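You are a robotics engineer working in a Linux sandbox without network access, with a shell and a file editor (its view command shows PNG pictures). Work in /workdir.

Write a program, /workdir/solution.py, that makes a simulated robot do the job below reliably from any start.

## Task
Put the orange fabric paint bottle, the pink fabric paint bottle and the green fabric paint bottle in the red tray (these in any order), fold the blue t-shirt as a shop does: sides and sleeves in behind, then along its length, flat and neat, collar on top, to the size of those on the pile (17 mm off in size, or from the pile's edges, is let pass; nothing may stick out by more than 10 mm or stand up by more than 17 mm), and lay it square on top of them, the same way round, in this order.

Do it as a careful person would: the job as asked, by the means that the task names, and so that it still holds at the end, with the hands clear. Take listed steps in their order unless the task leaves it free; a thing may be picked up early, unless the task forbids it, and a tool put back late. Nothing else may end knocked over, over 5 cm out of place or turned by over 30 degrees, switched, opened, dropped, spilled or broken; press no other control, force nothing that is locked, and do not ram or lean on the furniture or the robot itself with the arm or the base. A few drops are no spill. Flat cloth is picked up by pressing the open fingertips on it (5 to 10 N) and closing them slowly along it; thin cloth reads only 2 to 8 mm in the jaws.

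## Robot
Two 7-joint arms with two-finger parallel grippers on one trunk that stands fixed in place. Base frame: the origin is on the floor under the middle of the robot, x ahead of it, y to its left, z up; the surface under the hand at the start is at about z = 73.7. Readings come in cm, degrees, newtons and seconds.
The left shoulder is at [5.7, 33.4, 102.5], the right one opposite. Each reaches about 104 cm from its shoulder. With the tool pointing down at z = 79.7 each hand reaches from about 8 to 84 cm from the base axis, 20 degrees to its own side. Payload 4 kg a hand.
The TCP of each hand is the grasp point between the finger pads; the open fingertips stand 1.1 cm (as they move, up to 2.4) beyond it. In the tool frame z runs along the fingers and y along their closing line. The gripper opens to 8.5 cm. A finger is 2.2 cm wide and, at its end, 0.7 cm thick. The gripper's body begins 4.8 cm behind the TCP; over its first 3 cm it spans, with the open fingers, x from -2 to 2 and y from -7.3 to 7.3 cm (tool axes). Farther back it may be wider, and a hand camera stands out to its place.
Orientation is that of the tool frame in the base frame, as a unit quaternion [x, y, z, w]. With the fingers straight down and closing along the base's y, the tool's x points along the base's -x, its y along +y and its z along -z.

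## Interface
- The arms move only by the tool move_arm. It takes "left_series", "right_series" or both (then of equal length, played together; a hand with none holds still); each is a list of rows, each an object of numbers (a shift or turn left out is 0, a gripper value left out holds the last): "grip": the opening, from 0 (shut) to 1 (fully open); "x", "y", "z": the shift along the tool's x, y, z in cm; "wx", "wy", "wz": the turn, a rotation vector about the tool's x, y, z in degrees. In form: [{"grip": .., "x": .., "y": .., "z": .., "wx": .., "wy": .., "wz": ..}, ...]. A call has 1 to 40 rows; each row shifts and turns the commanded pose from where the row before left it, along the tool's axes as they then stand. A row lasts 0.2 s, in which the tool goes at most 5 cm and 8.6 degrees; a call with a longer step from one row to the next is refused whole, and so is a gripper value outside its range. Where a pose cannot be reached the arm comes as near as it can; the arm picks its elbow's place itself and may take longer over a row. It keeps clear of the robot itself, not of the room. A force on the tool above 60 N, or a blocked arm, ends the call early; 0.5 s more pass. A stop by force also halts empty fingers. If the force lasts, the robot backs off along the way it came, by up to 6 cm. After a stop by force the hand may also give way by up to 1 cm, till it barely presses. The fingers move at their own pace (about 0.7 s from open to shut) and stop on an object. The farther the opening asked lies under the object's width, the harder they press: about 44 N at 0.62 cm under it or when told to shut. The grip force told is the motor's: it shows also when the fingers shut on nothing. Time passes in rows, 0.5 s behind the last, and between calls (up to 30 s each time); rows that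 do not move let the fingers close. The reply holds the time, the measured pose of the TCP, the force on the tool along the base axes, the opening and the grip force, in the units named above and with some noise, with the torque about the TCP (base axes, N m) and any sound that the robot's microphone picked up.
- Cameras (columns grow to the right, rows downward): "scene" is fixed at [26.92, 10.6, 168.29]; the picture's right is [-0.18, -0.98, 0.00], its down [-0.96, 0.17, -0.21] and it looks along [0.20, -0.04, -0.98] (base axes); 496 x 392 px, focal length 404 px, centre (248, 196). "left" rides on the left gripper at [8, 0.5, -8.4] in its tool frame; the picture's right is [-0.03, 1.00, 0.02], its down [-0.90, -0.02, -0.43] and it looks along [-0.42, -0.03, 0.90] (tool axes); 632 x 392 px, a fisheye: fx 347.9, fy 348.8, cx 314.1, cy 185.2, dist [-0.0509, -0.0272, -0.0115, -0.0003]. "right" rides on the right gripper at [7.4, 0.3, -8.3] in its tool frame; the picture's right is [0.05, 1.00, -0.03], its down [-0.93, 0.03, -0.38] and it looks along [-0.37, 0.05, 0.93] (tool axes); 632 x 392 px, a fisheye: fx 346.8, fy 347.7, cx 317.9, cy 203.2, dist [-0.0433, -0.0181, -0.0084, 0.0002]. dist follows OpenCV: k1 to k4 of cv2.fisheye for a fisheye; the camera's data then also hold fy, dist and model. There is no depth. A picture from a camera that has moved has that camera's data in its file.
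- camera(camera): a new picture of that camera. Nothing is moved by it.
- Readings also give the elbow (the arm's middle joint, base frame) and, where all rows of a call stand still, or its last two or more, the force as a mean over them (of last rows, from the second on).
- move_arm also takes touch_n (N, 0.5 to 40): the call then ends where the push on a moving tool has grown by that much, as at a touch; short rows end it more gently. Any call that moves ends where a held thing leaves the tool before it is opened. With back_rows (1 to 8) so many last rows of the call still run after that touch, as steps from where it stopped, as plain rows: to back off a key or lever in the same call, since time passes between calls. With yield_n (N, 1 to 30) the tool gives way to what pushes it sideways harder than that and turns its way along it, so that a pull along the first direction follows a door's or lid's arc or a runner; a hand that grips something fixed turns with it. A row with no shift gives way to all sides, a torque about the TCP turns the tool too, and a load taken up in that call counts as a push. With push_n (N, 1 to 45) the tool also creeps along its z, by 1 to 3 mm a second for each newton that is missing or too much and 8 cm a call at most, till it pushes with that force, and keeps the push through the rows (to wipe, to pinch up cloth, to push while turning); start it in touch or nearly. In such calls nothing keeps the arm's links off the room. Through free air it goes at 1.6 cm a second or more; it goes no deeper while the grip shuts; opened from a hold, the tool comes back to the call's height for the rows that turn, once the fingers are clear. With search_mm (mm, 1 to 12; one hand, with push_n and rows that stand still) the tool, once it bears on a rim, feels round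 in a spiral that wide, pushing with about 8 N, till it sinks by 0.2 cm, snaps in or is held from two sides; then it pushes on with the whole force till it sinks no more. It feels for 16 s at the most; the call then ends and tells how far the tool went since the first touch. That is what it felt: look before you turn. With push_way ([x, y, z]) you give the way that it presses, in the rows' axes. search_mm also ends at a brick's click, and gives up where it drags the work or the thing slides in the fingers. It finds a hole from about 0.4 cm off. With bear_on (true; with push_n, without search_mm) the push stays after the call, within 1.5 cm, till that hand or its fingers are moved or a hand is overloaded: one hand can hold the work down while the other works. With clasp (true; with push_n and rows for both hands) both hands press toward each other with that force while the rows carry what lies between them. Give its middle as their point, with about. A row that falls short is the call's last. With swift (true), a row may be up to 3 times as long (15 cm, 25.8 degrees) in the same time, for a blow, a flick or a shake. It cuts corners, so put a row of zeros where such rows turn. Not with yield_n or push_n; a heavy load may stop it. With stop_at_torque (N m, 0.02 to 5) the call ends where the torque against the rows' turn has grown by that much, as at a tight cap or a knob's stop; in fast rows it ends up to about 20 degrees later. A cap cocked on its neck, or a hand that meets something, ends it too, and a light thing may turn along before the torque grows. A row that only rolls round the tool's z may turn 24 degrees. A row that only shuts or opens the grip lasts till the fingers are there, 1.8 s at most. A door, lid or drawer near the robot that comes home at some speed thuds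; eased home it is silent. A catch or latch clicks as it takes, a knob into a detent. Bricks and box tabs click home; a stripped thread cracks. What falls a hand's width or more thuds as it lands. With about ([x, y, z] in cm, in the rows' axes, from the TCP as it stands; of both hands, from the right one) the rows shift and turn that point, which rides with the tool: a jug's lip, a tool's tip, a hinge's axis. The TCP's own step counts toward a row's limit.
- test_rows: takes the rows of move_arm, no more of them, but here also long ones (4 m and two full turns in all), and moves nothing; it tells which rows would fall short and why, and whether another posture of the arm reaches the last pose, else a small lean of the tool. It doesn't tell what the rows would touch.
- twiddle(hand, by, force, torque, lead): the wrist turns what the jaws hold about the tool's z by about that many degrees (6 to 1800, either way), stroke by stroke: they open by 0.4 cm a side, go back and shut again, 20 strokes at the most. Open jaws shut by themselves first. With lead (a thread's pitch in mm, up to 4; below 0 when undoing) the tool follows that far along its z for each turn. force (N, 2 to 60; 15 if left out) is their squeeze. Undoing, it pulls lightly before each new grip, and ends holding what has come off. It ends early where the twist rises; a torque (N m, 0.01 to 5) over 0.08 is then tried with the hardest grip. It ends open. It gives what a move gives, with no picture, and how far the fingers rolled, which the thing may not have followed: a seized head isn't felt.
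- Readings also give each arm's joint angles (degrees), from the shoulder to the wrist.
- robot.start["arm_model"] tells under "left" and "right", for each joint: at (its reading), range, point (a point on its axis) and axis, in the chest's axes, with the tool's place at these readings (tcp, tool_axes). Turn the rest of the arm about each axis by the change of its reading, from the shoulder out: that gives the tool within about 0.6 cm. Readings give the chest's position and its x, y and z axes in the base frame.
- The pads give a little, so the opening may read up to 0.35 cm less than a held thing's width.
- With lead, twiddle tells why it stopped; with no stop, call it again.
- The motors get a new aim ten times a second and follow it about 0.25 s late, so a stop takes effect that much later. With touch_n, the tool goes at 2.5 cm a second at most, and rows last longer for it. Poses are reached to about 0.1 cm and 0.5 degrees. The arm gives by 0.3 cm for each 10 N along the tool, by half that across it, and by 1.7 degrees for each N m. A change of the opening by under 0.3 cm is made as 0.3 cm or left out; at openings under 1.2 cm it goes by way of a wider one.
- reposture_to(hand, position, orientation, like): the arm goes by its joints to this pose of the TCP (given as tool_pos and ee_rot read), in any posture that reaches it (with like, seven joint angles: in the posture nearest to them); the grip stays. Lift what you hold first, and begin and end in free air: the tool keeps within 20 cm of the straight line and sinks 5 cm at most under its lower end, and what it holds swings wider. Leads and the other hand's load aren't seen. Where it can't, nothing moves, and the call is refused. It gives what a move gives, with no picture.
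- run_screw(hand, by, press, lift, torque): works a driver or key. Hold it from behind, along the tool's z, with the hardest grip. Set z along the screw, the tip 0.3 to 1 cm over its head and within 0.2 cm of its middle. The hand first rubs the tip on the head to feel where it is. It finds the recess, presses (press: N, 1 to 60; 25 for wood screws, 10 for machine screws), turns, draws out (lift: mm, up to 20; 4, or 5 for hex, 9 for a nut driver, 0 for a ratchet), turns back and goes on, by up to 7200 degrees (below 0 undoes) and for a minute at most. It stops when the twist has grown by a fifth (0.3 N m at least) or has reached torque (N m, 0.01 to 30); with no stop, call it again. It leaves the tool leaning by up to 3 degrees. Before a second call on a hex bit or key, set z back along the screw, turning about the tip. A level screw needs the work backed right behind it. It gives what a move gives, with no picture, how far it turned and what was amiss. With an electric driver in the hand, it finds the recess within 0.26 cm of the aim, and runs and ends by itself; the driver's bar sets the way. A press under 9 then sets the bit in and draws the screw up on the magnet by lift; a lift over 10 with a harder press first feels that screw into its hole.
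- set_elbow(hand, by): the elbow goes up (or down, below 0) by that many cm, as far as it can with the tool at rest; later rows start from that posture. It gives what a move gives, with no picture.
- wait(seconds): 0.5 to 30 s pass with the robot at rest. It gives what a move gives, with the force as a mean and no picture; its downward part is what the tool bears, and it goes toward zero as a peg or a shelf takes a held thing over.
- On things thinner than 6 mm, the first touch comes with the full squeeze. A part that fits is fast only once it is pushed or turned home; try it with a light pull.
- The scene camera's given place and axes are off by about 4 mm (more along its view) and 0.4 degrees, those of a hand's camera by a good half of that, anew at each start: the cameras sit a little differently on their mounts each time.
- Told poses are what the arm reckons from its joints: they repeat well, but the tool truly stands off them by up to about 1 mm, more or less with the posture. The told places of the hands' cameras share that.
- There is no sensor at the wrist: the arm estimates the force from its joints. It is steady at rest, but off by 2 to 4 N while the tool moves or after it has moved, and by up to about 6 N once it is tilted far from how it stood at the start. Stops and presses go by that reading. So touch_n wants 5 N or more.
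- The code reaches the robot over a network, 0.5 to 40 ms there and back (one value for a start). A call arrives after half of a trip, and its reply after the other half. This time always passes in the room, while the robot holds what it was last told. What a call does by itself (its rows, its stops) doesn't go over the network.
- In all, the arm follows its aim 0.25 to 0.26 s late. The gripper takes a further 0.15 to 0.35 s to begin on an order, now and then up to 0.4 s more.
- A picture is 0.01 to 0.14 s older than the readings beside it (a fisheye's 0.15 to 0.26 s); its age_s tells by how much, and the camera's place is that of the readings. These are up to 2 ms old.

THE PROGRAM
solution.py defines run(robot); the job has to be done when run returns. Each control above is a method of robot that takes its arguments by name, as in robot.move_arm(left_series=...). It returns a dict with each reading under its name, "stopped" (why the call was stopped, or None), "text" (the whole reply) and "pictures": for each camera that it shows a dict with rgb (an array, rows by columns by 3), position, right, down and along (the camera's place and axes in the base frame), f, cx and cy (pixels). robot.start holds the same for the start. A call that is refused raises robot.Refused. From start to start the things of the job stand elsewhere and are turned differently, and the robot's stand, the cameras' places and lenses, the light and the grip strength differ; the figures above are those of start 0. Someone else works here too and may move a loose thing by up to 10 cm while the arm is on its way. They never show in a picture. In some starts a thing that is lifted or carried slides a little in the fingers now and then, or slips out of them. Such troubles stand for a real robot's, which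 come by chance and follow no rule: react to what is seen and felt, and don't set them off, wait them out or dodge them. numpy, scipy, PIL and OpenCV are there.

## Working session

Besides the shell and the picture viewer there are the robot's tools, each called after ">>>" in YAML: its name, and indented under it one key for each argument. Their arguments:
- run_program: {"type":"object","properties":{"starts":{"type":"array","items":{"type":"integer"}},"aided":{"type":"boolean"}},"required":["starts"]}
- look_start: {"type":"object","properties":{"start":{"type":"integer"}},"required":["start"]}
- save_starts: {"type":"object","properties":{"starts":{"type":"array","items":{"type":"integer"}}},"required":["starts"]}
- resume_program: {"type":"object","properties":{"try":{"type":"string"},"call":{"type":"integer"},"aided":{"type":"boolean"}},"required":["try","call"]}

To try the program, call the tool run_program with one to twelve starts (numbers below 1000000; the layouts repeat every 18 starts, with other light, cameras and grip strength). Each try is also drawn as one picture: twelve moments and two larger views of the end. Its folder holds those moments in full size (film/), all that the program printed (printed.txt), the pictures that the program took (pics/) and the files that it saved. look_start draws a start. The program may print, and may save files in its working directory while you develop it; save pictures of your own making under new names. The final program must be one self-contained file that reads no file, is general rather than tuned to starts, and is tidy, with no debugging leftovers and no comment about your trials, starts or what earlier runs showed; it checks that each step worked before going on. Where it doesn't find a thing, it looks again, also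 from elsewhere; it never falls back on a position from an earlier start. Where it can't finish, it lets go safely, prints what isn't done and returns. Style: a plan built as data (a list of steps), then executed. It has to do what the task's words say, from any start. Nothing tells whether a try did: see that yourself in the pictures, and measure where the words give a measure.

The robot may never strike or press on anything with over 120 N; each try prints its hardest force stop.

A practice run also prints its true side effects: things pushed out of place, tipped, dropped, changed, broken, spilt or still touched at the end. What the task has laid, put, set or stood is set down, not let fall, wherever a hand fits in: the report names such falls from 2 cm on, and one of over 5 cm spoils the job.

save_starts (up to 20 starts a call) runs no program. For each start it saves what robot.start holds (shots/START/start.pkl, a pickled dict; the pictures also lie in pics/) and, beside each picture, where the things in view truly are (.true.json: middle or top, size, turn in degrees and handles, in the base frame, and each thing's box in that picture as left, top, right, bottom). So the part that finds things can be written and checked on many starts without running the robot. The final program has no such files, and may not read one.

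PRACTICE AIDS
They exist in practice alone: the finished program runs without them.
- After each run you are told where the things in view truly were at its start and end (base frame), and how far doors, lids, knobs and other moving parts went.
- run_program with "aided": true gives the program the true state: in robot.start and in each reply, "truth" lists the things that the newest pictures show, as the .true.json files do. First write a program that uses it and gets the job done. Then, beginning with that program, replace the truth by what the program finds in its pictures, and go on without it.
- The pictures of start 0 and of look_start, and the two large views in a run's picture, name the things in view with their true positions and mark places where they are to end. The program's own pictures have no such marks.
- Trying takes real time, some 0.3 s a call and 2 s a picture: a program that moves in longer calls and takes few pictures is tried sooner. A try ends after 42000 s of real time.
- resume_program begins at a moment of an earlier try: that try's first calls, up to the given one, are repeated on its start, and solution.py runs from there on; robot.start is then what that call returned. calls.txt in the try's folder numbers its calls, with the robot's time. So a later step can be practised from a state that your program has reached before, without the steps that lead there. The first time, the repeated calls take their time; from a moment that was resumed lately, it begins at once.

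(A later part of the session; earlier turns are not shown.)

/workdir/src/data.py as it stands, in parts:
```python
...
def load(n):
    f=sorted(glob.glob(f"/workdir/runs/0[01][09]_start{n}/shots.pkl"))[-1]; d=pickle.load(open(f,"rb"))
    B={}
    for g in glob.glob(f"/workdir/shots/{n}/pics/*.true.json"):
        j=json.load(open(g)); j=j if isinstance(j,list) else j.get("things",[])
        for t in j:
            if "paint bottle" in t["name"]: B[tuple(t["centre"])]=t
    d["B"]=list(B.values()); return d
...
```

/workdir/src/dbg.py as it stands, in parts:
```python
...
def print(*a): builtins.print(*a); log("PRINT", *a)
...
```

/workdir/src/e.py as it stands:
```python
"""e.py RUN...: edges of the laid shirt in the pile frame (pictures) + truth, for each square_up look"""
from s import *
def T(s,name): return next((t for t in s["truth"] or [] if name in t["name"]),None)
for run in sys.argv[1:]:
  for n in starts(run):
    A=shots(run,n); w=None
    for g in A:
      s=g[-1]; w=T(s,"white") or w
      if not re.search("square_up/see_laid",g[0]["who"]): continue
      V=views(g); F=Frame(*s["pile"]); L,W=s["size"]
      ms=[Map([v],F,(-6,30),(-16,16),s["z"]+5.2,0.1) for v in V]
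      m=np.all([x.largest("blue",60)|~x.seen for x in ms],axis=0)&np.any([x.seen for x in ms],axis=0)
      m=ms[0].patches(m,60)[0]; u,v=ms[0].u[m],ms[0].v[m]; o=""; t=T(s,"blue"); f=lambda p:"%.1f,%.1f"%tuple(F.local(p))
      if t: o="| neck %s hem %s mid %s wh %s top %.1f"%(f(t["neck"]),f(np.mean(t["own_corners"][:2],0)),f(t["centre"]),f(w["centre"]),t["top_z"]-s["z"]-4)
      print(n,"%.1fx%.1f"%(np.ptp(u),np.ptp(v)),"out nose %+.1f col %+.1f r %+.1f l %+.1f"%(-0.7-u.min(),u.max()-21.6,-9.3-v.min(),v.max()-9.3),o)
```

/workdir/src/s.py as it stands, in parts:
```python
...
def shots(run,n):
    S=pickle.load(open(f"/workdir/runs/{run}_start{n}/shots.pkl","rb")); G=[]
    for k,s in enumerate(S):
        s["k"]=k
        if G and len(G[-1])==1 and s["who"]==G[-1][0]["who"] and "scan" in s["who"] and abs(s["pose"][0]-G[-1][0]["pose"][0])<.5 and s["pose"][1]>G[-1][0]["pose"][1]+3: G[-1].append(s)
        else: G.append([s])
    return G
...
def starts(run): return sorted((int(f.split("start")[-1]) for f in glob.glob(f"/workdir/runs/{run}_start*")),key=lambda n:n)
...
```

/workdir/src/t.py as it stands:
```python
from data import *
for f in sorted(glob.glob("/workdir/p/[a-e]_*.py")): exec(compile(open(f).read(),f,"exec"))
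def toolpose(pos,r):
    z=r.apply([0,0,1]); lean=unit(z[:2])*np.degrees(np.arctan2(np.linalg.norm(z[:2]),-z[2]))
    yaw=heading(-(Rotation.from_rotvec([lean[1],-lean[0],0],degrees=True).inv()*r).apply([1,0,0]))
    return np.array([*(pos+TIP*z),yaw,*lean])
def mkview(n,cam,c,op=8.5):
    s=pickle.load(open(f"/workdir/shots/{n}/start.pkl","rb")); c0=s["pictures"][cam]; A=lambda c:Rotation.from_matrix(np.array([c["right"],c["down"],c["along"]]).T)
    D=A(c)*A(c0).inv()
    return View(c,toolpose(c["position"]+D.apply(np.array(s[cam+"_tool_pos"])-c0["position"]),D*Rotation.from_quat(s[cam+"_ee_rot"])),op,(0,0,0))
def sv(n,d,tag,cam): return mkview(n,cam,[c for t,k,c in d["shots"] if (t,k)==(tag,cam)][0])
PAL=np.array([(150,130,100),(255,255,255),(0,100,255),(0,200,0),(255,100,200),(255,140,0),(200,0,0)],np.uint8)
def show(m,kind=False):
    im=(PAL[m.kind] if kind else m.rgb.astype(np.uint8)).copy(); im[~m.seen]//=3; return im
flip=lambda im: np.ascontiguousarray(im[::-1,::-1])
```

>>> run_program:
  starts: [1009,1012,1033,1010,14,1032,1034,1031,1035,1036,1024,1039]
  aided: true

```text
start 1009: the program ran to its end; ended at 497 s after 253 calls; force stops 0; side effects: none; picture: runs/022_start1009/film.png
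truly, at the start (base frame, cm): fabric paint bottle middle [27.2, 15.5, 77.9], turned -88.0 degrees; red tray top [46.5, 12.1, 73.7], turned -94.0 degrees; fabric paint bottle middle [33.9, 14.5, 77.9], turned -78.0 degrees; fabric paint bottle middle [34.2, 2.8, 77.9], turned -78.0 degrees; blue t-shirt middle [48.7, -18.7, 73.6], its own corners (two of the hem, then the upper outer ends) [[25.0, -32.8, 74.7], [26.5, -0.8, 73.5], [61.7, 5.9, 73.6], [58.6, -44.5, 73.6]], the middle of its top edge [68.9, -19.9, 73.5], 100% lying open; bottle tray middle [46.5, 12.1, 74.5], turned -94.0 degrees; ribbon reel middle [80.3, 40.9, 74.4], turned -62.0 degrees
truly, at the end (base frame, cm): fabric paint bottle middle [50.0, 14.8, 78.3], turned -97.0 degrees; red tray top [46.5, 12.1, 73.7], turned -94.0 degrees; fabric paint bottle middle [41.8, 15.2, 78.3], turned -103.0 degrees; fabric paint bottle middle [45.1, 9.3, 78.3], turned -20.0 degrees; blue t-shirt middle [38.4, -56.7, 77.9], its own corners (two of the hem, then the upper outer ends) [[48.3, -54.6, 77.8], [47.7, -58.6, 77.9], [42.1, -50.7, 78.5], [41.0, -62.0, 77.8]], the middle of its top edge [49.7, -56.5, 77.5], 26% lying open; folded white t-shirt middle [40.2, -56.8, 75.9]; folded yellow t-shirt middle [40.9, -56.1, 74.2]; bottle tray middle [46.5, 12.1, 74.5], turned -94.0 degrees
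laid [[-0.5, -0.2], [0.5, -1.0]] -2 21.7 17.7 1.1
laid [[-0.0, -0.1], [-0.4, 0.0]] 0 20.3 17.9 0.4
Stopped: the shirt lies 0.4 cm off the pile's edges. Not done: re-lay

start 1012: the program ran to its end; ended at 473 s after 239 calls; force stops 0; side effects: none; picture: runs/022_start1012/film.png
truly, at the start (base frame, cm): fabric paint bottle middle [44.1, 15.2, 77.7], turned -112.0 degrees; red tray top [60.2, 7.0, 73.5], turned -96.0 degrees; fabric paint bottle middle [52.4, -3.3, 77.7], turned -102.0 degrees; fabric paint bottle middle [42.6, -2.0, 77.7], turned -106.0 degrees; blue t-shirt middle [61.2, -23.8, 73.3], its own corners (two of the hem, then the upper outer ends) [[36.4, -38.0, 73.3], [39.8, -4.9, 73.4], [75.2, 0.1, 73.4], [70.0, -50.1, 73.4]], the middle of its top edge [81.3, -25.9, 73.3], 100% lying open; bottle tray middle [60.2, 7.0, 74.2], turned -96.0 degrees
truly, at the end (base frame, cm): fabric paint bottle middle [64.0, 9.5, 78.1], turned -137.0 degrees; red tray top [60.2, 6.9, 73.5], turned -96.0 degrees; fabric paint bottle middle [56.2, 10.2, 78.1], turned -125.0 degrees; fabric paint bottle middle [58.5, 4.1, 78.1], turned -52.0 degrees; blue t-shirt middle [59.5, -61.7, 77.7], its own corners (two of the hem, then the upper outer ends) [[69.8, -58.8, 77.7], [70.8, -64.2, 77.4], [62.5, -56.4, 78.3], [61.7, -67.1, 77.7]], the middle of its top edge [70.7, -61.4, 77.3], 25% lying open; folded yellow t-shirt middle [61.2, -61.4, 74.0]
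laid [[0.2, -0.4], [0.7, -0.2]] 0 21.1 17.3 0.8
laid [[0.1, 0.1], [-0.2, 0.4]] 1 20.4 17.0 0.9
Stopped: the shirt lies 0.9 cm off the pile's edges. Not done: re-lay

start 1033: the program ran to its end; ended at 488 s after 247 calls; force stops 0; side effects: none; picture: runs/022_start1033/film.png
truly, at the start (base frame, cm): fabric paint bottle middle [44.7, 20.2, 80.1], turned -104.0 degrees; red tray top [42.9, 8.5, 75.3], turned -90.0 degrees; fabric paint bottle middle [28.5, 11.6, 80.1], turned 12.0 degrees; fabric paint bottle middle [28.2, 3.8, 80.1], turned -86.0 degrees; blue t-shirt middle [46.8, -22.0, 75.1], its own corners (two of the hem, then the upper outer ends) [[23.5, -38.5, 75.1], [23.7, -5.2, 75.1], [58.4, 3.1, 75.2], [58.1, -47.4, 75.2]], the middle of its top edge [67.1, -22.2, 75.0], 100% lying open; bottle tray middle [42.9, 8.5, 76.0], turned -90.0 degrees; ribbon reel middle [75.0, 37.9, 75.9], turned -102.0 degrees; folded white t-shirt middle [36.9, -61.9, 77.8]
truly, at the end (base frame, cm): fabric paint bottle middle [46.5, 12.0, 80.5], turned -139.0 degrees; red tray top [42.9, 8.5, 75.3], turned -90.0 degrees; fabric paint bottle middle [38.9, 11.9, 80.5], turned -26.0 degrees; fabric paint bottle middle [42.3, 6.3, 80.5], turned 167.0 degrees; blue t-shirt middle [35.6, -62.4, 79.5], its own corners (two of the hem, then the upper outer ends) [[44.5, -56.9, 80.0], [45.1, -59.2, 80.3], [36.2, -55.9, 80.0], [39.9, -67.4, 79.5]], the middle of its top edge [46.1, -58.2, 80.5], 27% lying open; folded white t-shirt middle [36.9, -62.0, 77.5]; folded yellow t-shirt middle [37.2, -61.1, 75.7]; ribbon reel middle [75.0, 37.9, 75.9], turned -102.0 degrees
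laid [[-1.0, -0.3], [0.1, -0.3]] 0 21.6 18.1 1.0
laid [[0.3, 0.3], [0.2, -0.9]] -3 20.4 18.0 1.0
Stopped: the shirt lies 1.0 cm off the pile's edges. Not done: re-lay

start 1010: the program ran to its end; ended at 500 s after 250 calls; force stops 0; side effects: none; picture: runs/022_start1010/film.png
truly, at the start (base frame, cm): fabric paint bottle middle [32.5, 13.3, 80.2], turned -84.0 degrees; red tray top [48.7, 8.0, 75.4], turned -97.0 degrees; fabric paint bottle middle [33.6, 8.5, 80.2], turned -105.0 degrees; fabric paint bottle middle [41.4, -1.3, 80.2], turned -93.0 degrees; blue t-shirt middle [49.2, -22.8, 75.2], its own corners (two of the hem, then the upper outer ends) [[24.7, -36.8, 75.1], [28.2, -3.7, 75.2], [63.8, 0.8, 75.2], [57.6, -48.7, 75.6]], the middle of its top edge [68.9, -25.4, 75.1], 100% lying open; bottle tray middle [48.7, 8.0, 76.0], turned -97.0 degrees
truly, at the end (base frame, cm): fabric paint bottle middle [53.1, 10.9, 80.6], turned -138.0 degrees; red tray top [48.7, 8.0, 75.4], turned -97.0 degrees; fabric paint bottle middle [45.2, 11.8, 80.6], turned -127.0 degrees; fabric paint bottle middle [47.1, 5.4, 80.6], turned -43.0 degrees; blue t-shirt middle [48.1, -65.6, 79.6], its own corners (two of the hem, then the upper outer ends) [[52.4, -76.0, 79.7], [49.0, -75.0, 80.3], [53.8, -68.2, 80.1], [42.9, -68.8, 79.7]], the middle of its top edge [49.8, -76.8, 80.1], 27% lying open
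laid [[-0.9, -0.4], [0.1, 0.3]] 2 21.8 18.8 0.9
laid [[-0.1, 0.1], [-0.0, -0.2]] -1 20.9 18.9 0.5
Stopped: the shirt lies 0.5 cm off the pile's edges. Not done: re-lay

start 14: the program ran to its end; ended at 473 s after 248 calls; force stops 0; side effects: none; picture: runs/022_start14/film.png
truly, at the start (base frame, cm): fabric paint bottle middle [44.0, 17.1, 79.5], turned -86.0 degrees; red tray top [59.2, 13.8, 74.9], turned -96.0 degrees; fabric paint bottle middle [40.5, 12.0, 79.5], turned -112.0 degrees; fabric paint bottle middle [57.1, 4.1, 79.5], turned -101.0 degrees; blue t-shirt middle [61.3, -16.7, 74.9], its own corners (two of the hem, then the upper outer ends) [[56.8, -24.6, 76.4], [39.0, 1.1, 75.7], [74.3, 7.1, 74.7], [69.3, -43.1, 74.8]], the middle of its top edge [80.5, -18.9, 74.7], 93% lying open; bottle tray middle [59.2, 13.8, 75.6], turned -96.0 degrees
truly, at the end (base frame, cm): fabric paint bottle middle [64.1, 16.1, 79.9], turned -95.0 degrees; red tray top [59.2, 13.8, 74.9], turned -96.0 degrees; fabric paint bottle middle [55.7, 16.8, 79.9], turned -131.0 degrees; fabric paint bottle middle [57.9, 11.7, 79.9], turned -138.0 degrees; blue t-shirt middle [52.9, -63.9, 79.1], its own corners (two of the hem, then the upper outer ends) [[53.2, -53.1, 79.5], [55.8, -54.0, 79.8], [48.0, -59.6, 79.6], [59.3, -63.0, 79.3]], the middle of its top edge [55.7, -52.9, 79.9], 27% lying open; folded white t-shirt middle [53.3, -62.8, 77.1]; folded yellow t-shirt middle [52.8, -62.0, 75.3]
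laid [[-0.9, -0.2], [0.4, 0.7]] 2 22.0 18.4 0.9
laid [[0.1, 0.1], [0.2, -0.2]] -1 20.8 18.5 0.4
Stopped: the shirt lies 0.4 cm off the pile's edges. Not done: re-lay

start 1032: the program ran to its end; ended at 462 s after 248 calls; force stops 0; side effects: none; picture: runs/022_start1032/film.png
truly, at the start (base frame, cm): fabric paint bottle middle [40.8, 11.1, 78.2], turned -100.0 degrees; red tray top [58.1, 14.6, 73.5], turned -86.0 degrees; fabric paint bottle middle [39.3, 18.7, 78.2], turned -38.0 degrees; fabric paint bottle middle [49.4, 3.1, 78.2], turned -73.0 degrees; blue t-shirt middle [64.9, -15.1, 73.5], its own corners (two of the hem, then the upper outer ends) [[54.7, -18.4, 74.7], [40.2, -0.8, 73.3], [74.1, 10.6, 73.4], [77.9, -39.8, 73.4]], the middle of its top edge [84.8, -13.9, 73.3], 99% lying open; bottle tray middle [58.1, 14.6, 74.2], turned -86.0 degrees
truly, at the end (base frame, cm): fabric paint bottle middle [61.8, 18.1, 78.6], turned -131.0 degrees; red tray top [58.1, 14.6, 73.5], turned -86.0 degrees; fabric paint bottle middle [54.1, 17.4, 78.6], turned -64.0 degrees; fabric paint bottle middle [57.7, 11.3, 78.6], turned -22.0 degrees; blue t-shirt middle [62.7, -61.8, 77.6], its own corners (two of the hem, then the upper outer ends) [[64.8, -50.5, 77.7], [70.8, -53.7, 77.6], [59.0, -57.1, 78.0], [68.5, -62.1, 77.7]], the middle of its top edge [67.3, -51.9, 77.2], 26% lying open; folded white t-shirt middle [63.2, -60.5, 75.6]; folded yellow t-shirt middle [62.9, -59.6, 73.9]; bottle tray middle [58.1, 14.6, 74.2], turned -86.0 degrees
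laid [[-0.5, -1.1], [0.4, 1.9]] 8 22.1 18.5 2.1
laid [[-0.1, 0.0], [-0.2, -0.3]] -1 20.9 17.8 0.5
Stopped: the shirt lies 0.5 cm off the pile's edges. Not done: re-lay

start 1034: the program ran to its end; ended at 477 s after 243 calls; force stops 0; side effects: none; picture: runs/022_start1034/film.png
truly, at the start (base frame, cm): fabric paint bottle middle [37.3, 18.8, 79.7], turned 65.0 degrees; red tray top [53.9, 11.2, 75.3], turned -93.0 degrees; fabric paint bottle middle [34.0, 8.5, 79.7], turned -102.0 degrees; fabric paint bottle middle [41.4, 2.8, 79.7], turned -81.0 degrees; blue t-shirt middle [56.4, -19.4, 75.2], its own corners (two of the hem, then the upper outer ends) [[32.3, -34.8, 75.1], [34.1, -1.6, 75.2], [69.2, 5.1, 75.3], [66.5, -45.3, 75.3]], the middle of its top edge [76.6, -20.5, 75.1], 100% lying open; bottle tray middle [53.9, 11.2, 76.0], turned -93.0 degrees; folded white t-shirt middle [42.0, -52.0, 77.9]; folded yellow t-shirt middle [42.6, -51.4, 75.9]
truly, at the end (base frame, cm): fabric paint bottle middle [57.6, 14.2, 80.1], turned 36.0 degrees; red tray top [53.9, 11.2, 75.3], turned -93.0 degrees; fabric paint bottle middle [50.5, 14.7, 80.1], turned -120.0 degrees; fabric paint bottle middle [53.0, 8.0, 80.1], turned -35.0 degrees; blue t-shirt middle [40.6, -51.8, 79.6], its own corners (two of the hem, then the upper outer ends) [[50.9, -51.6, 80.4], [50.2, -52.9, 80.5], [44.2, -46.7, 80.2], [43.2, -57.6, 79.8]], the middle of its top edge [51.4, -52.9, 80.6], 26% lying open; folded white t-shirt middle [41.9, -52.0, 77.5]; folded yellow t-shirt middle [42.6, -51.4, 75.8]
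laid [[-1.3, -0.3], [-0.3, -0.3]] 0 21.9 18.1 1.3
laid [[0.5, 0.1], [-0.0, -0.3]] -1 20.4 18.3 0.5
Stopped: the shirt lies 0.5 cm off the pile's edges. Not done: re-lay

start 1031: the program ran to its end; ended at 504 s after 258 calls; force stops 0; side effects: none; picture: runs/022_start1031/film.png
truly, at the start (base frame, cm): fabric paint bottle middle [38.7, -0.4, 79.0], turned -179.0 degrees; red tray top [53.7, 1.7, 74.4], turned -93.0 degrees; fabric paint bottle middle [35.1, 7.5, 79.0], turned -30.0 degrees; fabric paint bottle middle [34.0, -8.2, 79.0], turned -91.0 degrees; blue t-shirt middle [56.2, -28.9, 74.3], its own corners (two of the hem, then the upper outer ends) [[41.0, -36.7, 76.7], [33.7, -11.2, 74.2], [68.9, -4.4, 74.3], [66.1, -54.8, 74.2]], the middle of its top edge [76.2, -30.1, 74.2], 100% lying open; bottle tray middle [53.7, 1.7, 75.1], turned -93.0 degrees
truly, at the end (base frame, cm): fabric paint bottle middle [56.8, 4.4, 79.4], turned 144.0 degrees; red tray top [53.7, 1.7, 74.4], turned -93.0 degrees; fabric paint bottle middle [49.8, 4.9, 79.4], turned -56.0 degrees; fabric paint bottle middle [52.3, -1.5, 79.4], turned 155.0 degrees; blue t-shirt middle [38.3, -72.9, 78.5], its own corners (two of the hem, then the upper outer ends) [[47.3, -77.7, 78.3], [46.2, -80.1, 78.5], [43.9, -70.4, 79.0], [36.5, -78.8, 78.7]], the middle of its top edge [47.6, -78.8, 78.4], 26% lying open; folded yellow t-shirt middle [40.3, -73.8, 74.8]
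laid [[-0.9, -0.2], [-0.2, 0.1]] 1 21.3 17.9 0.9
laid [[-0.1, -0.0], [-0.1, 0.2]] 1 20.6 17.3 0.6
Stopped: the shirt lies 0.6 cm off the pile's edges. Not done: re-lay

start 1035: the program ran to its end; ended at 493 s after 245 calls; force stops 0; side effects: none; picture: runs/022_start1035/film.png
truly, at the start (base frame, cm): fabric paint bottle middle [33.5, 19.5, 79.2], turned 178.0 degrees; red tray top [46.9, 14.1, 75.1], turned -92.0 degrees; fabric paint bottle middle [28.0, 6.7, 79.2], turned -104.0 degrees; fabric paint bottle middle [38.6, 3.8, 79.2], turned -91.0 degrees; blue t-shirt middle [49.8, -16.8, 75.0], its own corners (two of the hem, then the upper outer ends) [[26.5, -32.5, 74.8], [27.4, 0.7, 74.8], [59.1, -6.2, 75.9], [61.2, -41.7, 74.9]], the middle of its top edge [69.9, -16.4, 74.8], 100% lying open; bottle tray middle [46.9, 14.1, 75.8], turned -92.0 degrees
truly, at the end (base frame, cm): fabric paint bottle middle [50.7, 17.3, 79.6], turned 152.0 degrees; red tray top [46.9, 14.1, 75.1], turned -92.0 degrees; fabric paint bottle middle [42.4, 17.8, 79.6], turned -120.0 degrees; fabric paint bottle middle [45.9, 10.8, 79.6], turned -45.0 degrees; blue t-shirt middle [36.3, -63.1, 79.2], its own corners (two of the hem, then the upper outer ends) [[45.5, -67.7, 79.8], [43.4, -69.5, 79.7], [41.7, -59.5, 80.0], [35.7, -69.6, 79.3]], the middle of its top edge [45.3, -70.0, 79.5], 27% lying open; folded white t-shirt middle [37.4, -63.7, 77.2]; folded yellow t-shirt middle [38.3, -63.5, 75.5]; bottle tray middle [46.9, 14.1, 75.8], turned -92.0 degrees
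laid [[-1.1, -0.5], [0.0, 0.5]] 3 22.0 18.3 1.1
laid [[0.6, 0.1], [0.2, -0.7]] -2 20.5 18.0 0.8
Stopped: the shirt lies 0.8 cm off the pile's edges. Not done: re-lay

start 1036: the program ran to its end; ended at 472 s after 238 calls; force stops 0; side effects: none; picture: runs/022_start1036/film.png
truly, at the start (base frame, cm): fabric paint bottle middle [35.9, 16.5, 78.6], turned -86.0 degrees; red tray top [52.6, 10.4, 73.8], turned -88.0 degrees; fabric paint bottle middle [35.8, 9.0, 78.6], turned -119.0 degrees; fabric paint bottle middle [51.0, 0.0, 78.6], turned -84.0 degrees; blue t-shirt middle [57.6, -20.0, 73.6], its own corners (two of the hem, then the upper outer ends) [[34.9, -37.3, 73.6], [34.0, -4.0, 73.6], [68.4, 5.6, 73.7], [69.7, -44.9, 73.7]], the middle of its top edge [77.8, -19.4, 73.5], 100% lying open; bottle tray middle [52.6, 10.4, 74.5], turned -88.0 degrees; folded white t-shirt middle [48.4, -57.5, 76.3]; folded yellow t-shirt middle [49.0, -56.9, 74.4]
truly, at the end (base frame, cm): fabric paint bottle middle [54.9, 13.3, 79.0], turned -118.0 degrees; red tray top [52.6, 10.4, 73.8], turned -88.0 degrees; fabric paint bottle middle [48.2, 13.1, 79.0], turned -141.0 degrees; fabric paint bottle middle [51.7, 7.9, 79.0], turned -30.0 degrees; blue t-shirt middle [46.9, -57.4, 78.0], its own corners (two of the hem, then the upper outer ends) [[58.6, -55.7, 77.9], [56.3, -60.3, 78.5], [50.5, -52.3, 78.6], [49.0, -63.2, 78.0]], the middle of its top edge [58.0, -58.9, 78.2], 27% lying open; folded white t-shirt middle [48.4, -57.6, 76.0]; folded yellow t-shirt middle [49.0, -56.9, 74.2]
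laid [[-0.6, -0.2], [0.2, 0.1]] 1 21.3 18.1 0.6
laid [[0.2, 0.3], [-0.1, -0.9]] -3 20.2 18.5 1.2
Stopped: the shirt lies 1.2 cm off the pile's edges. Not done: re-lay

start 1024: the program ran to its end; ended at 488 s after 248 calls; force stops 0; side effects: none; picture: runs/022_start1024/film.png
truly, at the start (base frame, cm): fabric paint bottle middle [31.9, 20.4, 78.5], turned -178.0 degrees; red tray top [47.1, 18.2, 73.8], turned -89.0 degrees; fabric paint bottle middle [36.7, 29.7, 78.5], turned -7.0 degrees; fabric paint bottle middle [45.3, 7.6, 78.5], turned -78.0 degrees; blue t-shirt middle [52.0, -12.5, 73.6], its own corners (two of the hem, then the upper outer ends) [[29.0, -29.3, 73.5], [35.1, -9.1, 75.7], [62.7, 13.2, 73.6], [63.9, -37.2, 73.7]], the middle of its top edge [72.1, -11.8, 73.5], 100% lying open; bottle tray middle [47.1, 18.2, 74.4], turned -89.0 degrees
truly, at the end (base frame, cm): fabric paint bottle middle [50.8, 20.9, 78.9], turned 159.0 degrees; red tray top [47.1, 18.2, 73.8], turned -89.0 degrees; fabric paint bottle middle [43.4, 20.8, 78.9], turned -44.0 degrees; fabric paint bottle middle [46.1, 15.8, 78.9], turned -28.0 degrees; blue t-shirt middle [45.7, -51.8, 77.9], its own corners (two of the hem, then the upper outer ends) [[55.9, -51.2, 78.4], [55.7, -54.1, 78.2], [48.8, -47.3, 78.3], [48.3, -56.5, 77.9]], the middle of its top edge [56.8, -52.7, 77.7], 26% lying open; folded white t-shirt middle [47.0, -51.6, 75.9]; folded yellow t-shirt middle [47.8, -51.0, 74.2]; bottle tray middle [47.1, 18.2, 74.4], turned -89.0 degrees
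laid [[-0.4, -0.6], [0.6, 0.1]] 2 21.6 18.0 0.7
laid [[0.5, 0.3], [-0.1, -1.1]] -4 20.0 17.3 1.4
Stopped: the shirt lies 1.4 cm off the pile's edges. Not done: re-lay

start 1039: the program ran to its end; ended at 499 s after 266 calls; force stops 0; side effects: none; picture: runs/022_start1039/film.png
truly, at the start (base frame, cm): fabric paint bottle middle [51.4, 24.4, 78.3], turned -145.0 degrees; red tray top [59.2, 12.1, 74.2], turned -88.0 degrees; fabric paint bottle middle [40.8, 10.4, 78.3], turned -14.0 degrees; fabric paint bottle middle [56.2, 1.2, 78.3], turned -83.0 degrees; blue t-shirt middle [65.1, -17.8, 74.1], its own corners (two of the hem, then the upper outer ends) [[60.5, -21.5, 75.8], [40.6, -2.9, 74.2], [74.9, 7.3, 74.0], [76.7, -43.0, 74.0]], the middle of its top edge [84.6, -17.5, 73.9], 94% lying open; bottle tray middle [59.2, 12.1, 74.9], turned -88.0 degrees
truly, at the end (base frame, cm): fabric paint bottle middle [63.3, 14.7, 78.7], turned -177.0 degrees; red tray top [59.2, 12.1, 74.2], turned -88.0 degrees; fabric paint bottle middle [54.4, 14.5, 78.7], turned -38.0 degrees; fabric paint bottle middle [58.3, 9.9, 78.7], turned -128.0 degrees; blue t-shirt middle [57.9, -62.7, 78.3], its own corners (two of the hem, then the upper outer ends) [[69.1, -63.7, 79.4], [68.6, -67.4, 79.0], [61.6, -58.2, 78.8], [58.5, -68.9, 78.3]], the middle of its top edge [68.2, -65.2, 79.5], 27% lying open; folded white t-shirt middle [59.5, -63.1, 76.3]; folded yellow t-shirt middle [60.4, -62.6, 74.6]
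laid [[-1.2, -0.5], [-0.8, 0.2]] 2 21.0 18.3 1.2
laid [[0.1, 0.1], [-0.3, -0.6]] -2 20.2 18.5 0.9
Stopped: the shirt lies 0.9 cm off the pile's edges. Not done: re-lay
```

```bash
cd /workdir/src && grep OFFSET ../runs/022_*/log.txt | sed 's/.*start//; s/.log.txt:OFFSET//' | tr '\n' ' '; echo; python3 e.py 022; python3 r.py 022 | cut -d'|' -f1,2; grep '!!' ../runs/022_*/log.txt | grep -v "as was asked" | cut -c1-250; python3 s.py 022 all 9 'fold_length@-1:k' 'square_up/see_laid@0:p' 'square_up/see_laid@-1:p'
```

```text
1009 [ 0.15 -0.05] 1010 [-0.15 -0.01] 1012 [-0.4  -0.42] 1024 [-0.34 -0.15] 1031 [-0.21  0.14] 1032 [-0.09  0.22] 1033 [-0.11 -0.18] 1034 [-0.04  0.3 ] 1035 [ 0.02 -0.34] 1036 [0.05 0.39] 1039 [-0.13 -0.06] 14 [-0.29  0.14] 
14 23.7x18.8 out nose +0.4 col +1.0 r -0.2 l +0.4 | neck 21.0,0.9 hem 19.5,1.1 mid 9.4,0.2 wh 10.9,-0.2 top 2.9
14 22.3x18.8 out nose -0.7 col +0.7 r +0.3 l -0.1 | neck 21.0,-0.3 hem 20.1,0.7 mid 9.6,-0.1 wh 10.8,-0.2 top 2.6
1009 22.6x18.5 out nose -0.1 col +0.4 r +0.6 l -0.7 | neck 21.4,-1.1 hem 19.3,-1.4 mid 9.5,-0.6 wh 11.0,-0.0 top 2.8
1009 21.9x18.1 out nose -0.1 col -0.3 r -0.1 l -0.4 | neck 20.4,0.1 hem 18.7,-0.0 mid 9.1,0.0 wh 10.9,-0.1 top 2.3
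1010 23.1x19.4 out nose +0.2 col +0.6 r +0.6 l +0.2 | neck 21.2,0.6 hem 19.3,1.0 mid 9.5,0.1 wh 11.1,-0.1 top 3.2
1010 22.6x19.2 out nose -0.1 col +0.4 r +0.4 l +0.2 | neck 20.7,0.1 hem 19.6,1.2 mid 9.4,0.1 wh 11.1,-0.1 top 2.7
1012 22.1x17.9 out nose -0.9 col +0.7 r +0.1 l -0.8 | neck 21.3,-0.9 hem 20.5,-0.9 mid 10.4,-0.3 wh 10.9,-0.2 top 2.8
1012 22.2x17.3 out nose -0.8 col +0.7 r -0.9 l -0.4 | neck 21.1,0.2 hem 20.7,0.1 mid 9.9,0.2 wh 11.0,-0.2 top 2.5
1024 22.8x18.3 out nose -0.2 col +0.7 r +0.2 l -0.5 | neck 21.7,0.1 hem 20.0,-1.0 mid 9.9,-0.2 wh 11.1,-0.1 top 2.8
1024 22.1x18.4 out nose -0.6 col +0.4 r +0.1 l -0.3 | neck 20.6,-1.4 hem 19.6,-1.3 mid 9.6,-0.3 wh 10.9,-0.1 top 2.5
1031 22.5x18.5 out nose +0.4 col -0.2 r +0.3 l -0.4 | neck 20.5,0.8 hem 19.1,-0.3 mid 9.0,-0.0 wh 10.9,-0.1 top 2.8
1031 22.0x17.6 out nose -0.3 col -0.0 r -0.5 l -0.5 | neck 20.4,0.7 hem 19.8,0.2 mid 9.4,0.1 wh 10.9,-0.1 top 2.6
1032 24.4x20.1 out nose +0.4 col +1.7 r +0.8 l +0.7 | neck 21.2,1.7 hem 20.2,1.0 mid 9.6,0.2 wh 11.1,-0.2 top 2.9
1032 22.3x18.1 out nose -0.5 col +0.5 r +0.0 l -0.5 | neck 20.6,0.0 hem 20.7,-0.5 mid 9.7,-0.4 wh 11.1,-0.2 top 2.6
1033 22.8x18.2 out nose +0.4 col +0.1 r +0.2 l -0.6 | neck 21.0,-0.1 hem 19.2,0.5 mid 9.1,-0.2 wh 10.8,-0.1 top 3.0
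1033 22.1x18.6 out nose -0.5 col +0.3 r +0.4 l -0.4 | neck 20.8,-0.4 hem 19.7,0.2 mid 9.5,0.1 wh 10.8,-0.1 top 2.9
1034 23.0x18.4 out nose +0.6 col +0.1 r +0.2 l -0.4 | neck 20.6,-0.0 hem 19.0,0.0 mid 9.0,-0.1 wh 11.1,-0.0 top 3.2
1034 22.5x18.5 out nose -0.4 col +0.6 r +0.1 l -0.2 | neck 20.7,-0.2 hem 19.8,0.4 mid 9.8,0.1 wh 11.1,-0.0 top 3.1
1035 23.3x19.0 out nose +0.4 col +0.6 r +0.2 l +0.2 | neck 21.0,-0.2 hem 19.3,0.5 mid 9.1,0.1 wh 11.0,0.0 top 2.6
1035 22.9x18.7 out nose -0.3 col +0.9 r +0.4 l -0.3 | neck 21.0,-1.1 hem 19.5,-0.4 mid 9.7,-0.0 wh 11.0,0.0 top 2.6
1036 22.6x18.4 out nose +0.2 col +0.1 r +0.0 l -0.2 | neck 20.8,0.4 hem 19.4,0.6 mid 9.2,0.3 wh 10.7,-0.0 top 3.0
1036 22.4x18.8 out nose -0.2 col +0.3 r +0.6 l -0.4 | neck 20.5,-0.9 hem 19.9,-0.1 mid 9.3,-0.0 wh 10.8,-0.1 top 2.8
1039 22.9x18.9 out nose +0.7 col -0.1 r +0.5 l -0.2 | neck 19.9,0.5 hem 19.9,-0.0 mid 8.8,-0.1 wh 10.9,-0.1 top 2.6
1039 21.9x18.9 out nose -0.2 col -0.2 r +0.6 l -0.3 | neck 19.8,-0.4 hem 20.5,-0.6 mid 9.2,-0.1 wh 10.8,-0.1 top 2.4
  14 L14 up0 hov3 br1+0 dr0 pin2/2/1 pk2 !0 | hem -0.3,0.5 top 3.6 
1009 L1  up0 hov3 br0+0 dr0 pin2/2/1 pk2 !0 | hem -1.0,0.5 top 3.7 
1010 L2  up0 hov3 br0+0 dr0 pin2/2/1 pk2 !0 | hem -0.2,0.3 top 3.6 
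1012 L4  up0 hov3 br0+0 dr0 pin2/2/1 pk2 !0 | hem 0.3,0.3 top 3.7 
1024 L16 up0 hov3 br1+0 dr0 pin2/2/1 pk2 !0 | hem -0.9,0.3 top 3.8 
1031 L5  up0 hov3 br1+0 dr0 pin2/2/1 pk2 !0 | hem -0.2,0.7 top 3.2 
1032 L6  up0 hov3 br1+0 dr0 pin2/2/1 pk2 !0 | hem -1.0,0.6 top 3.2 
1033 L7  up0 hov3 br0+0 dr0 pin2/2/1 pk2 !0 | hem -0.2,0.4 top 3.8 
1034 L8  up0 hov3 br0+0 dr0 pin2/2/1 pk2 !0 | hem -0.4,-0.1 top 4.0 
1035 L9  up0 hov3 br1+0 dr0 pin2/2/1 pk2 !0 | hem -0.8,0.3 top 4.1 
1036 L10 up0 hov3 br0+0 dr0 pin2/2/1 pk2 !0 | hem -0.3,0.4 top 3.3 
1039 L13 up0 hov4 br1+0 dr0 pin2/2/1 pk2 !1 | hem 0.9,0.5 top 3.8 
../runs/022_start1039/log.txt:   !! stow/fetch/carry_bottle stopped in row 3 (left hand): the held thing left the tool; the commanded pose is now the measured one ['stopped in row 3 (left hand): the held thing left the tool; the commanded pose is now
```

View /workdir/v/a.png

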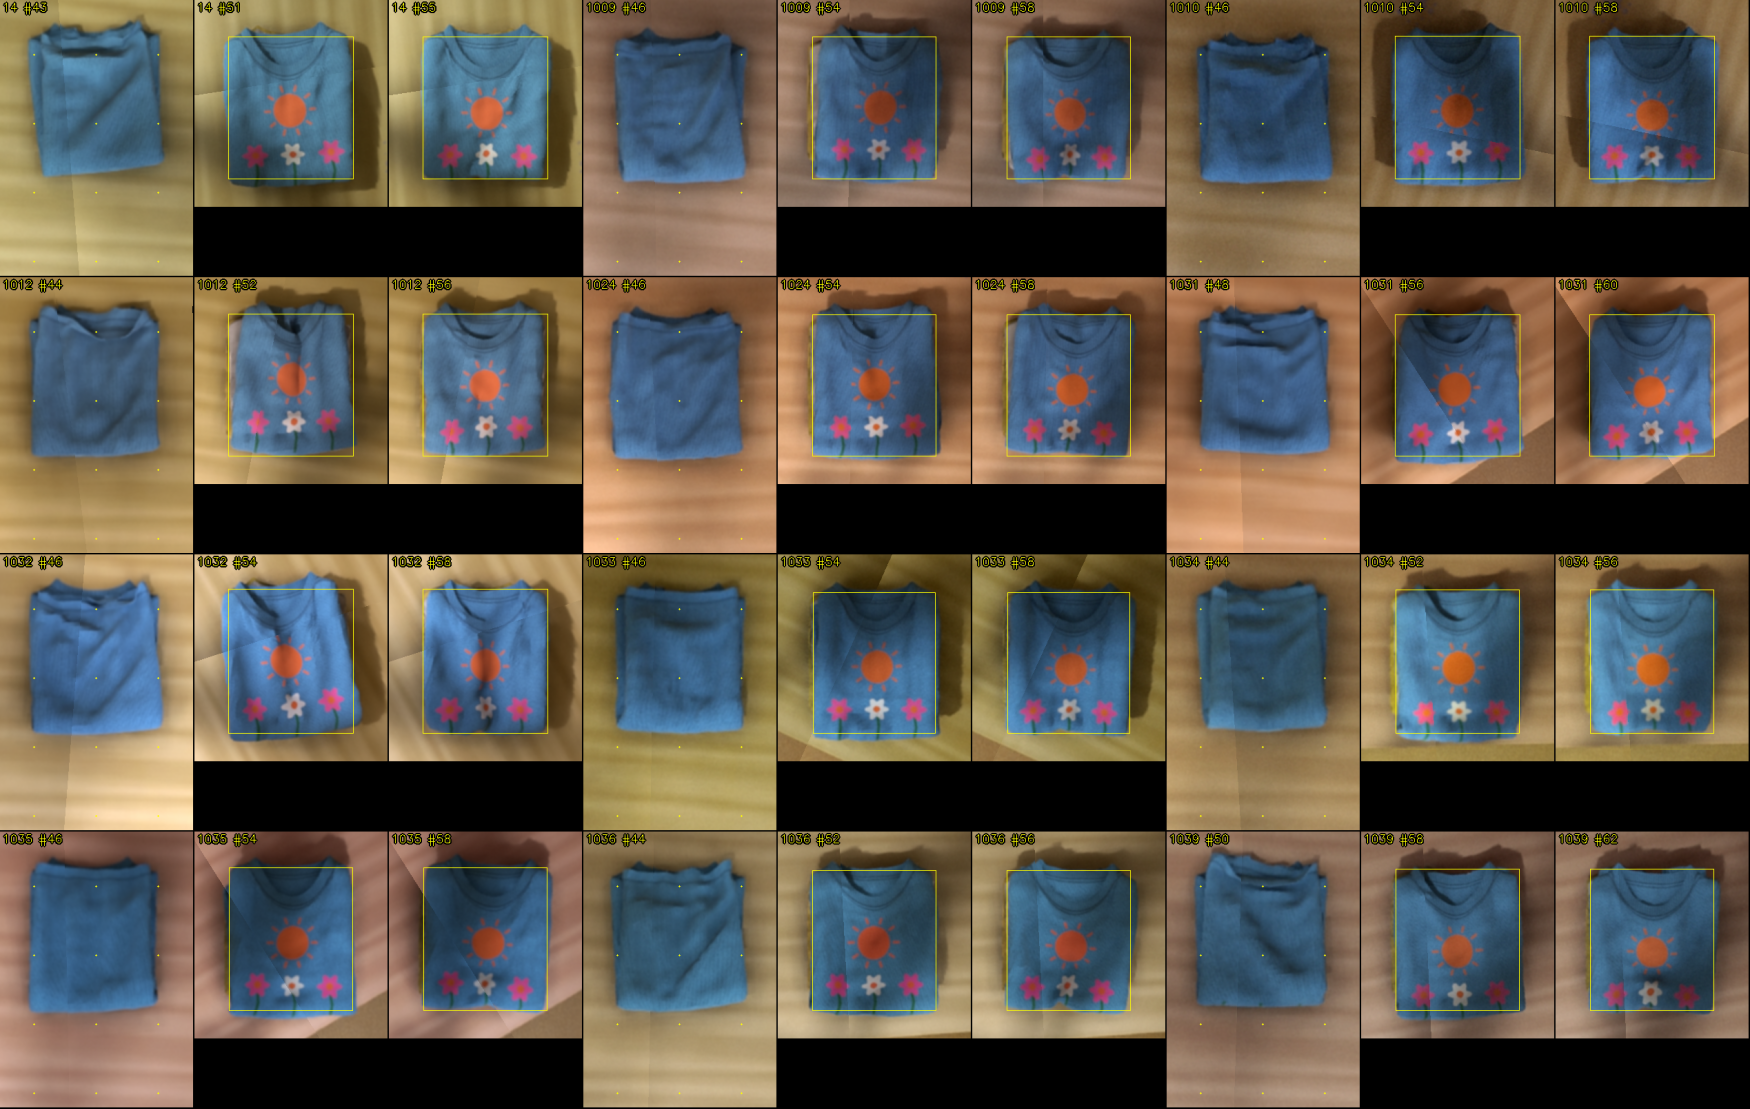

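```bash
cd /workdir/src
cat > mv.py <<'EOF'
from s import *
for run in sys.argv[1:]:
  for n in starts(run):
    try: S=[s for g in shots(run,n) for s in g]
    except Exception: continue
    last={}; out=[]
    for s in S:
        for t in s["truth"] or []:
            if "blue" in t["name"]: continue
            k=t.get("id") or t["name"]+str(t.get("colour",""))
            p=np.array(t.get("centre") or t.get("top"))[:2]
            if k in last and np.linalg.norm(p-last[k][0])>0.8 and not "hover" in S[s["k"]-1]["who"]: out.append((k,last[k][1],s["k"],s["who"][:25],(p-last[k][0]).round(1).tolist()))
            last[k]=(p,s["k"])
    if out: print(run,n,out[:4])
EOF
python3 - <<'EOF'
import pickle
S=pickle.load(open("/workdir/runs/022_start1039/shots.pkl","rb"))
print([{k:v for k,v in t.items() if k not in("box",)} for t in S[3]["truth"]][:2])
EOF
python3 mv.py 018 019 022 | cut -c1-300 | head -30
```

```text
[{'name': 'fabric paint bottle', 'centre': [51.4, 24.4, 78.3], 'size': [3.2, 3.2, 9.1], 'yaw': -145.0, 'tilt': 0, 'foot_top_z': [73.8, 82.8]}, {'name': 'red tray', 'top': [59.2, 12.1, 74.2], 'size': [10.6, 14.5], 'yaw': -88.0}]
018 1009 [('fabric paint bottle', 0, 0, 'feel_table/see_shirt/sear', [6.7, -1.0]), ('fabric paint bottle', 0, 0, 'feel_table/see_shirt/sear', [0.3, -11.7]), ('fabric paint bottle', 0, 1, 'feel_table/see_shirt/sear', [-7.0, 12.7]), ('fabric paint bottle', 1, 1, 'feel_table/see_shirt/sear', [6.7, -1.0
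018 1014 [('fabric paint bottle', 0, 0, 'feel_table/see_shirt/sear', [-1.5, 7.6]), ('fabric paint bottle', 0, 0, 'feel_table/see_shirt/sear', [10.1, -15.6]), ('fabric paint bottle', 0, 1, 'feel_table/see_shirt/sear', [-8.6, 8.0]), ('fabric paint bottle', 1, 1, 'feel_table/see_shirt/sear', [-1.5, 7.6
018 1016 [('fabric paint bottle', 0, 0, 'feel_table/see_shirt/sear', [-3.3, -10.3]), ('fabric paint bottle', 0, 0, 'feel_table/see_shirt/sear', [7.4, -5.7]), ('fabric paint bottle', 0, 1, 'feel_table/see_shirt/sear', [-4.1, 16.0]), ('fabric paint bottle', 1, 1, 'feel_table/see_shirt/sear', [-3.3, -1
018 1018 [('fabric paint bottle', 0, 0, 'feel_table/see_shirt/sear', [-0.1, -7.5]), ('fabric paint bottle', 0, 0, 'feel_table/see_shirt/sear', [15.2, -9.0]), ('fabric paint bottle', 0, 1, 'feel_table/see_shirt/sear', [-15.1, 16.5]), ('fabric paint bottle', 1, 1, 'feel_table/see_shirt/sear', [-0.1, -
019 1008 [('fabric paint bottle', 0, 0, 'feel_table/see_shirt/sear', [-1.8, -11.9]), ('fabric paint bottle', 0, 0, 'feel_table/see_shirt/sear', [5.4, 5.7]), ('fabric paint bottle', 0, 1, 'feel_table/see_shirt/sear', [-3.6, 6.2]), ('fabric paint bottle', 1, 1, 'feel_table/see_shirt/sear', [-1.8, -11.
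019 1009 [('fabric paint bottle', 0, 1, 'feel_table/see_shirt/sear', [-7.0, 12.7]), ('fabric paint bottle', 1, 1, 'feel_table/see_shirt/sear', [6.7, -1.0]), ('fabric paint bottle', 1, 1, 'feel_table/see_shirt/sear', [0.3, -11.7]), ('fabric paint bottle', 1, 2, 'stow/see_bottles', [-7.0, 12.7])]
019 1010 [('fabric paint bottle', 0, 0, 'feel_table/see_shirt/sear', [1.1, -4.8]), ('fabric paint bottle', 0, 0, 'feel_table/see_shirt/sear', [7.8, -9.8]), ('fabric paint bottle', 0, 1, 'feel_table/see_shirt/sear', [-8.9, 14.6]), ('fabric paint bottle', 1, 1, 'feel_table/see_shirt/sear', [1.1, -4.8]
019 1012 [('fabric paint bottle', 0, 0, 'feel_table/see_shirt/sear', [8.3, -18.5]), ('fabric paint bottle', 0, 0, 'feel_table/see_shirt/sear', [-9.8, 1.3]), ('fabric paint bottle', 0, 1, 'feel_table/see_shirt/sear', [1.5, 17.2]), ('fabric paint bottle', 1, 1, 'feel_table/see_shirt/sear', [8.3, -18.5
019 1013 [('fabric paint bottle', 0, 0, 'feel_table/see_shirt/sear', [-3.6, 7.9]), ('fabric paint bottle', 0, 0, 'feel_table/see_shirt/sear', [-1.1, -15.7]), ('fabric paint bottle', 0, 1, 'feel_table/see_shirt/sear', [4.7, 7.8]), ('fabric paint bottle', 1, 1, 'feel_table/see_shirt/sear', [-3.6, 7.9]
019 1015 [('fabric paint bottle', 0, 0, 'feel_table/see_shirt/sear', [-16.2, -8.6]), ('fabric paint bottle', 0, 0, 'feel_table/see_shirt/sear', [-0.3, -7.8]), ('fabric paint bottle', 0, 1, 'feel_table/see_shirt/sear', [16.5, 16.4]), ('fabric paint bottle', 1, 1, 'feel_table/see_shirt/sear', [-16.2, 
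019 1017 [('fabric paint bottle', 0, 0, 'feel_table/see_shirt/sear', [-5.4, -12.8]), ('fabric paint bottle', 0, 0, 'feel_table/see_shirt/sear', [10.6, -2.8]), ('fabric paint bottle', 0, 1, 'feel_table/see_shirt/sear', [-5.2, 15.6]), ('fabric paint bottle', 1, 1, 'feel_table/see_shirt/sear', [-5.4, -
019 1018 [('fabric paint bottle', 0, 0, 'feel_table/see_shirt/sear', [-0.1, -7.5]), ('fabric paint bottle', 0, 0, 'feel_table/see_shirt/sear', [15.2, -9.0]), ('fabric paint bottle', 0, 1, 'feel_table/see_shirt/sear', [-15.1, 16.5]), ('fabric paint bottle', 1, 1, 'feel_table/see_shirt/sear', [-0.1, -
019 1021 [('fabric paint bottle', 0, 0, 'feel_table/see_shirt/sear', [-10.6, -14.0]), ('fabric paint bottle', 0, 0, 'feel_table/see_shirt/sear', [15.4, -9.2]), ('fabric paint bottle', 0, 1, 'feel_table/see_shirt/sear', [-4.8, 23.2]), ('fabric paint bottle', 1, 1, 'feel_table/see_shirt/sear', [-10.6,
019 1023 [('fabric paint bottle', 0, 0, 'feel_table/see_shirt/sear', [0.5, -5.8]), ('fabric paint bottle', 0, 0, 'feel_table/see_shirt/sear', [-3.6, -7.7]), ('fabric paint bottle', 0, 1, 'feel_table/see_shirt/sear', [3.1, 13.5]), ('fabric paint bottle', 1, 1, 'feel_table/see_shirt/sear', [0.5, -5.8]
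019 1024 [('fabric paint bottle', 0, 0, 'feel_table/see_shirt/sear', [4.8, 9.3]), ('fabric paint bottle', 0, 0, 'feel_table/see_shirt/sear', [8.6, -22.1]), ('fabric paint bottle', 0, 1, 'feel_table/see_shirt/sear', [-13.4, 12.8]), ('fabric paint bottle', 1, 1, 'feel_table/see_shirt/sear', [4.8, 9.3]
019 1025 [('fabric paint bottle', 0, 0, 'feel_table/see_shirt/sear', [12.6, 10.7]), ('fabric paint bottle', 0, 0, 'feel_table/see_shirt/sear', [-13.7, -17.6]), ('fabric paint bottle', 0, 1, 'feel_table/see_shirt/sear', [1.1, 6.9]), ('fabric paint bottle', 1, 1, 'feel_table/see_shirt/sear', [12.6, 10
022 14 [('fabric paint bottle', 0, 0, 'feel_table/see_shirt/sear', [-3.5, -5.1]), ('fabric paint bottle', 0, 0, 'feel_table/see_shirt/sear', [16.6, -7.9]), ('fabric paint bottle', 0, 1, 'feel_table/see_shirt/sear', [-13.1, 13.0]), ('fabric paint bottle', 1, 1, 'feel_table/see_shirt/sear', [-3.5, -5.
022 1009 [('fabric paint bottle', 0, 0, 'feel_table/see_shirt/sear', [6.7, -1.0]), ('fabric paint bottle', 0, 0, 'feel_table/see_shirt/sear', [0.3, -11.7]), ('fabric paint bottle', 0, 1, 'feel_table/see_shirt/sear', [-7.0, 12.7]), ('fabric paint bottle', 1, 1, 'feel_table/see_shirt/sear', [6.7, -1.0
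022 1010 [('fabric paint bottle', 0, 0, 'feel_table/see_shirt/sear', [1.1, -4.8]), ('fabric paint bottle', 0, 0, 'feel_table/see_shirt/sear', [7.8, -9.8]), ('fabric paint bottle', 0, 1, 'feel_table/see_shirt/sear', [-8.9, 14.6]), ('fabric paint bottle', 1, 1, 'feel_table/see_shirt/sear', [1.1, -4.8]
022 1012 [('fabric paint bottle', 0, 0, 'feel_table/see_shirt/sear', [8.3, -18.5]), ('fabric paint bottle', 0, 0, 'feel_table/see_shirt/sear', [-9.8, 1.3]), ('fabric paint bottle', 0, 1, 'feel_table/see_shirt/sear', [1.5, 17.2]), ('fabric paint bottle', 1, 1, 'feel_table/see_shirt/sear', [8.3, -18.5
022 1024 [('fabric paint bottle', 0, 0, 'feel_table/see_shirt/sear', [4.8, 9.3]), ('fabric paint bottle', 0, 0, 'feel_table/see_shirt/sear', [8.6, -22.1]), ('fabric paint bottle', 0, 1, 'feel_table/see_shirt/sear', [-13.4, 12.8]), ('fabric paint bottle', 1, 1, 'feel_table/see_shirt/sear', [4.8, 9.3]
022 1031 [('fabric paint bottle', 0, 0, 'feel_table/see_shirt/sear', [-3.6, 7.9]), ('fabric paint bottle', 0, 0, 'feel_table/see_shirt/sear', [-1.1, -15.7]), ('fabric paint bottle', 0, 1, 'feel_table/see_shirt/sear', [4.7, 7.8]), ('fabric paint bottle', 1, 1, 'feel_table/see_shirt/sear', [-3.6, 7.9]
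022 1032 [('fabric paint bottle', 0, 0, 'feel_table/see_shirt/sear', [-1.5, 7.6]), ('fabric paint bottle', 0, 0, 'feel_table/see_shirt/sear', [10.1, -15.6]), ('fabric paint bottle', 0, 1, 'feel_table/see_shirt/sear', [-8.6, 8.0]), ('fabric paint bottle', 1, 1, 'feel_table/see_shirt/sear', [-1.5, 7.6
022 1033 [('fabric paint bottle', 0, 0, 'feel_table/see_shirt/sear', [-16.2, -8.6]), ('fabric paint bottle', 0, 0, 'feel_table/see_shirt/sear', [-0.3, -7.8]), ('fabric paint bottle', 0, 1, 'feel_table/see_shirt/sear', [16.5, 16.4]), ('fabric paint bottle', 1, 1, 'feel_table/see_shirt/sear', [-16.2, 
022 1034 [('fabric paint bottle', 0, 0, 'feel_table/see_shirt/sear', [-3.3, -10.3]), ('fabric paint bottle', 0, 0, 'feel_table/see_shirt/sear', [7.4, -5.7]), ('fabric paint bottle', 0, 1, 'feel_table/see_shirt/sear', [-4.1, 16.0]), ('fabric paint bottle', 1, 1, 'feel_table/see_shirt/sear', [-3.3, -1
022 1035 [('fabric paint bottle', 0, 0, 'feel_table/see_shirt/sear', [-5.5, -12.8]), ('fabric paint bottle', 0, 0, 'feel_table/see_shirt/sear', [10.6, -2.9]), ('fabric paint bottle', 0, 1, 'feel_table/see_shirt/sear', [-5.1, 15.7]), ('fabric paint bottle', 1, 1, 'feel_table/see_shirt/sear', [-5.5, -
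022 1036 [('fabric paint bottle', 0, 0, 'feel_table/see_shirt/sear', [-0.1, -7.5]), ('fabric paint bottle', 0, 0, 'feel_table/see_shirt/sear', [15.2, -9.0]), ('fabric paint bottle', 0, 1, 'feel_table/see_shirt/sear', [-15.1, 16.5]), ('fabric paint bottle', 1, 1, 'feel_table/see_shirt/sear', [-0.1, -
022 1039 [('fabric paint bottle', 0, 0, 'feel_table/see_shirt/sear', [-10.6, -14.0]), ('fabric paint bottle', 0, 0, 'feel_table/see_shirt/sear', [15.4, -9.2]), ('fabric paint bottle', 0, 1, 'feel_table/see_shirt/sear', [-4.8, 23.2]), ('fabric paint bottle', 1, 1, 'feel_table/see_shirt/sear', [-10.6,
```

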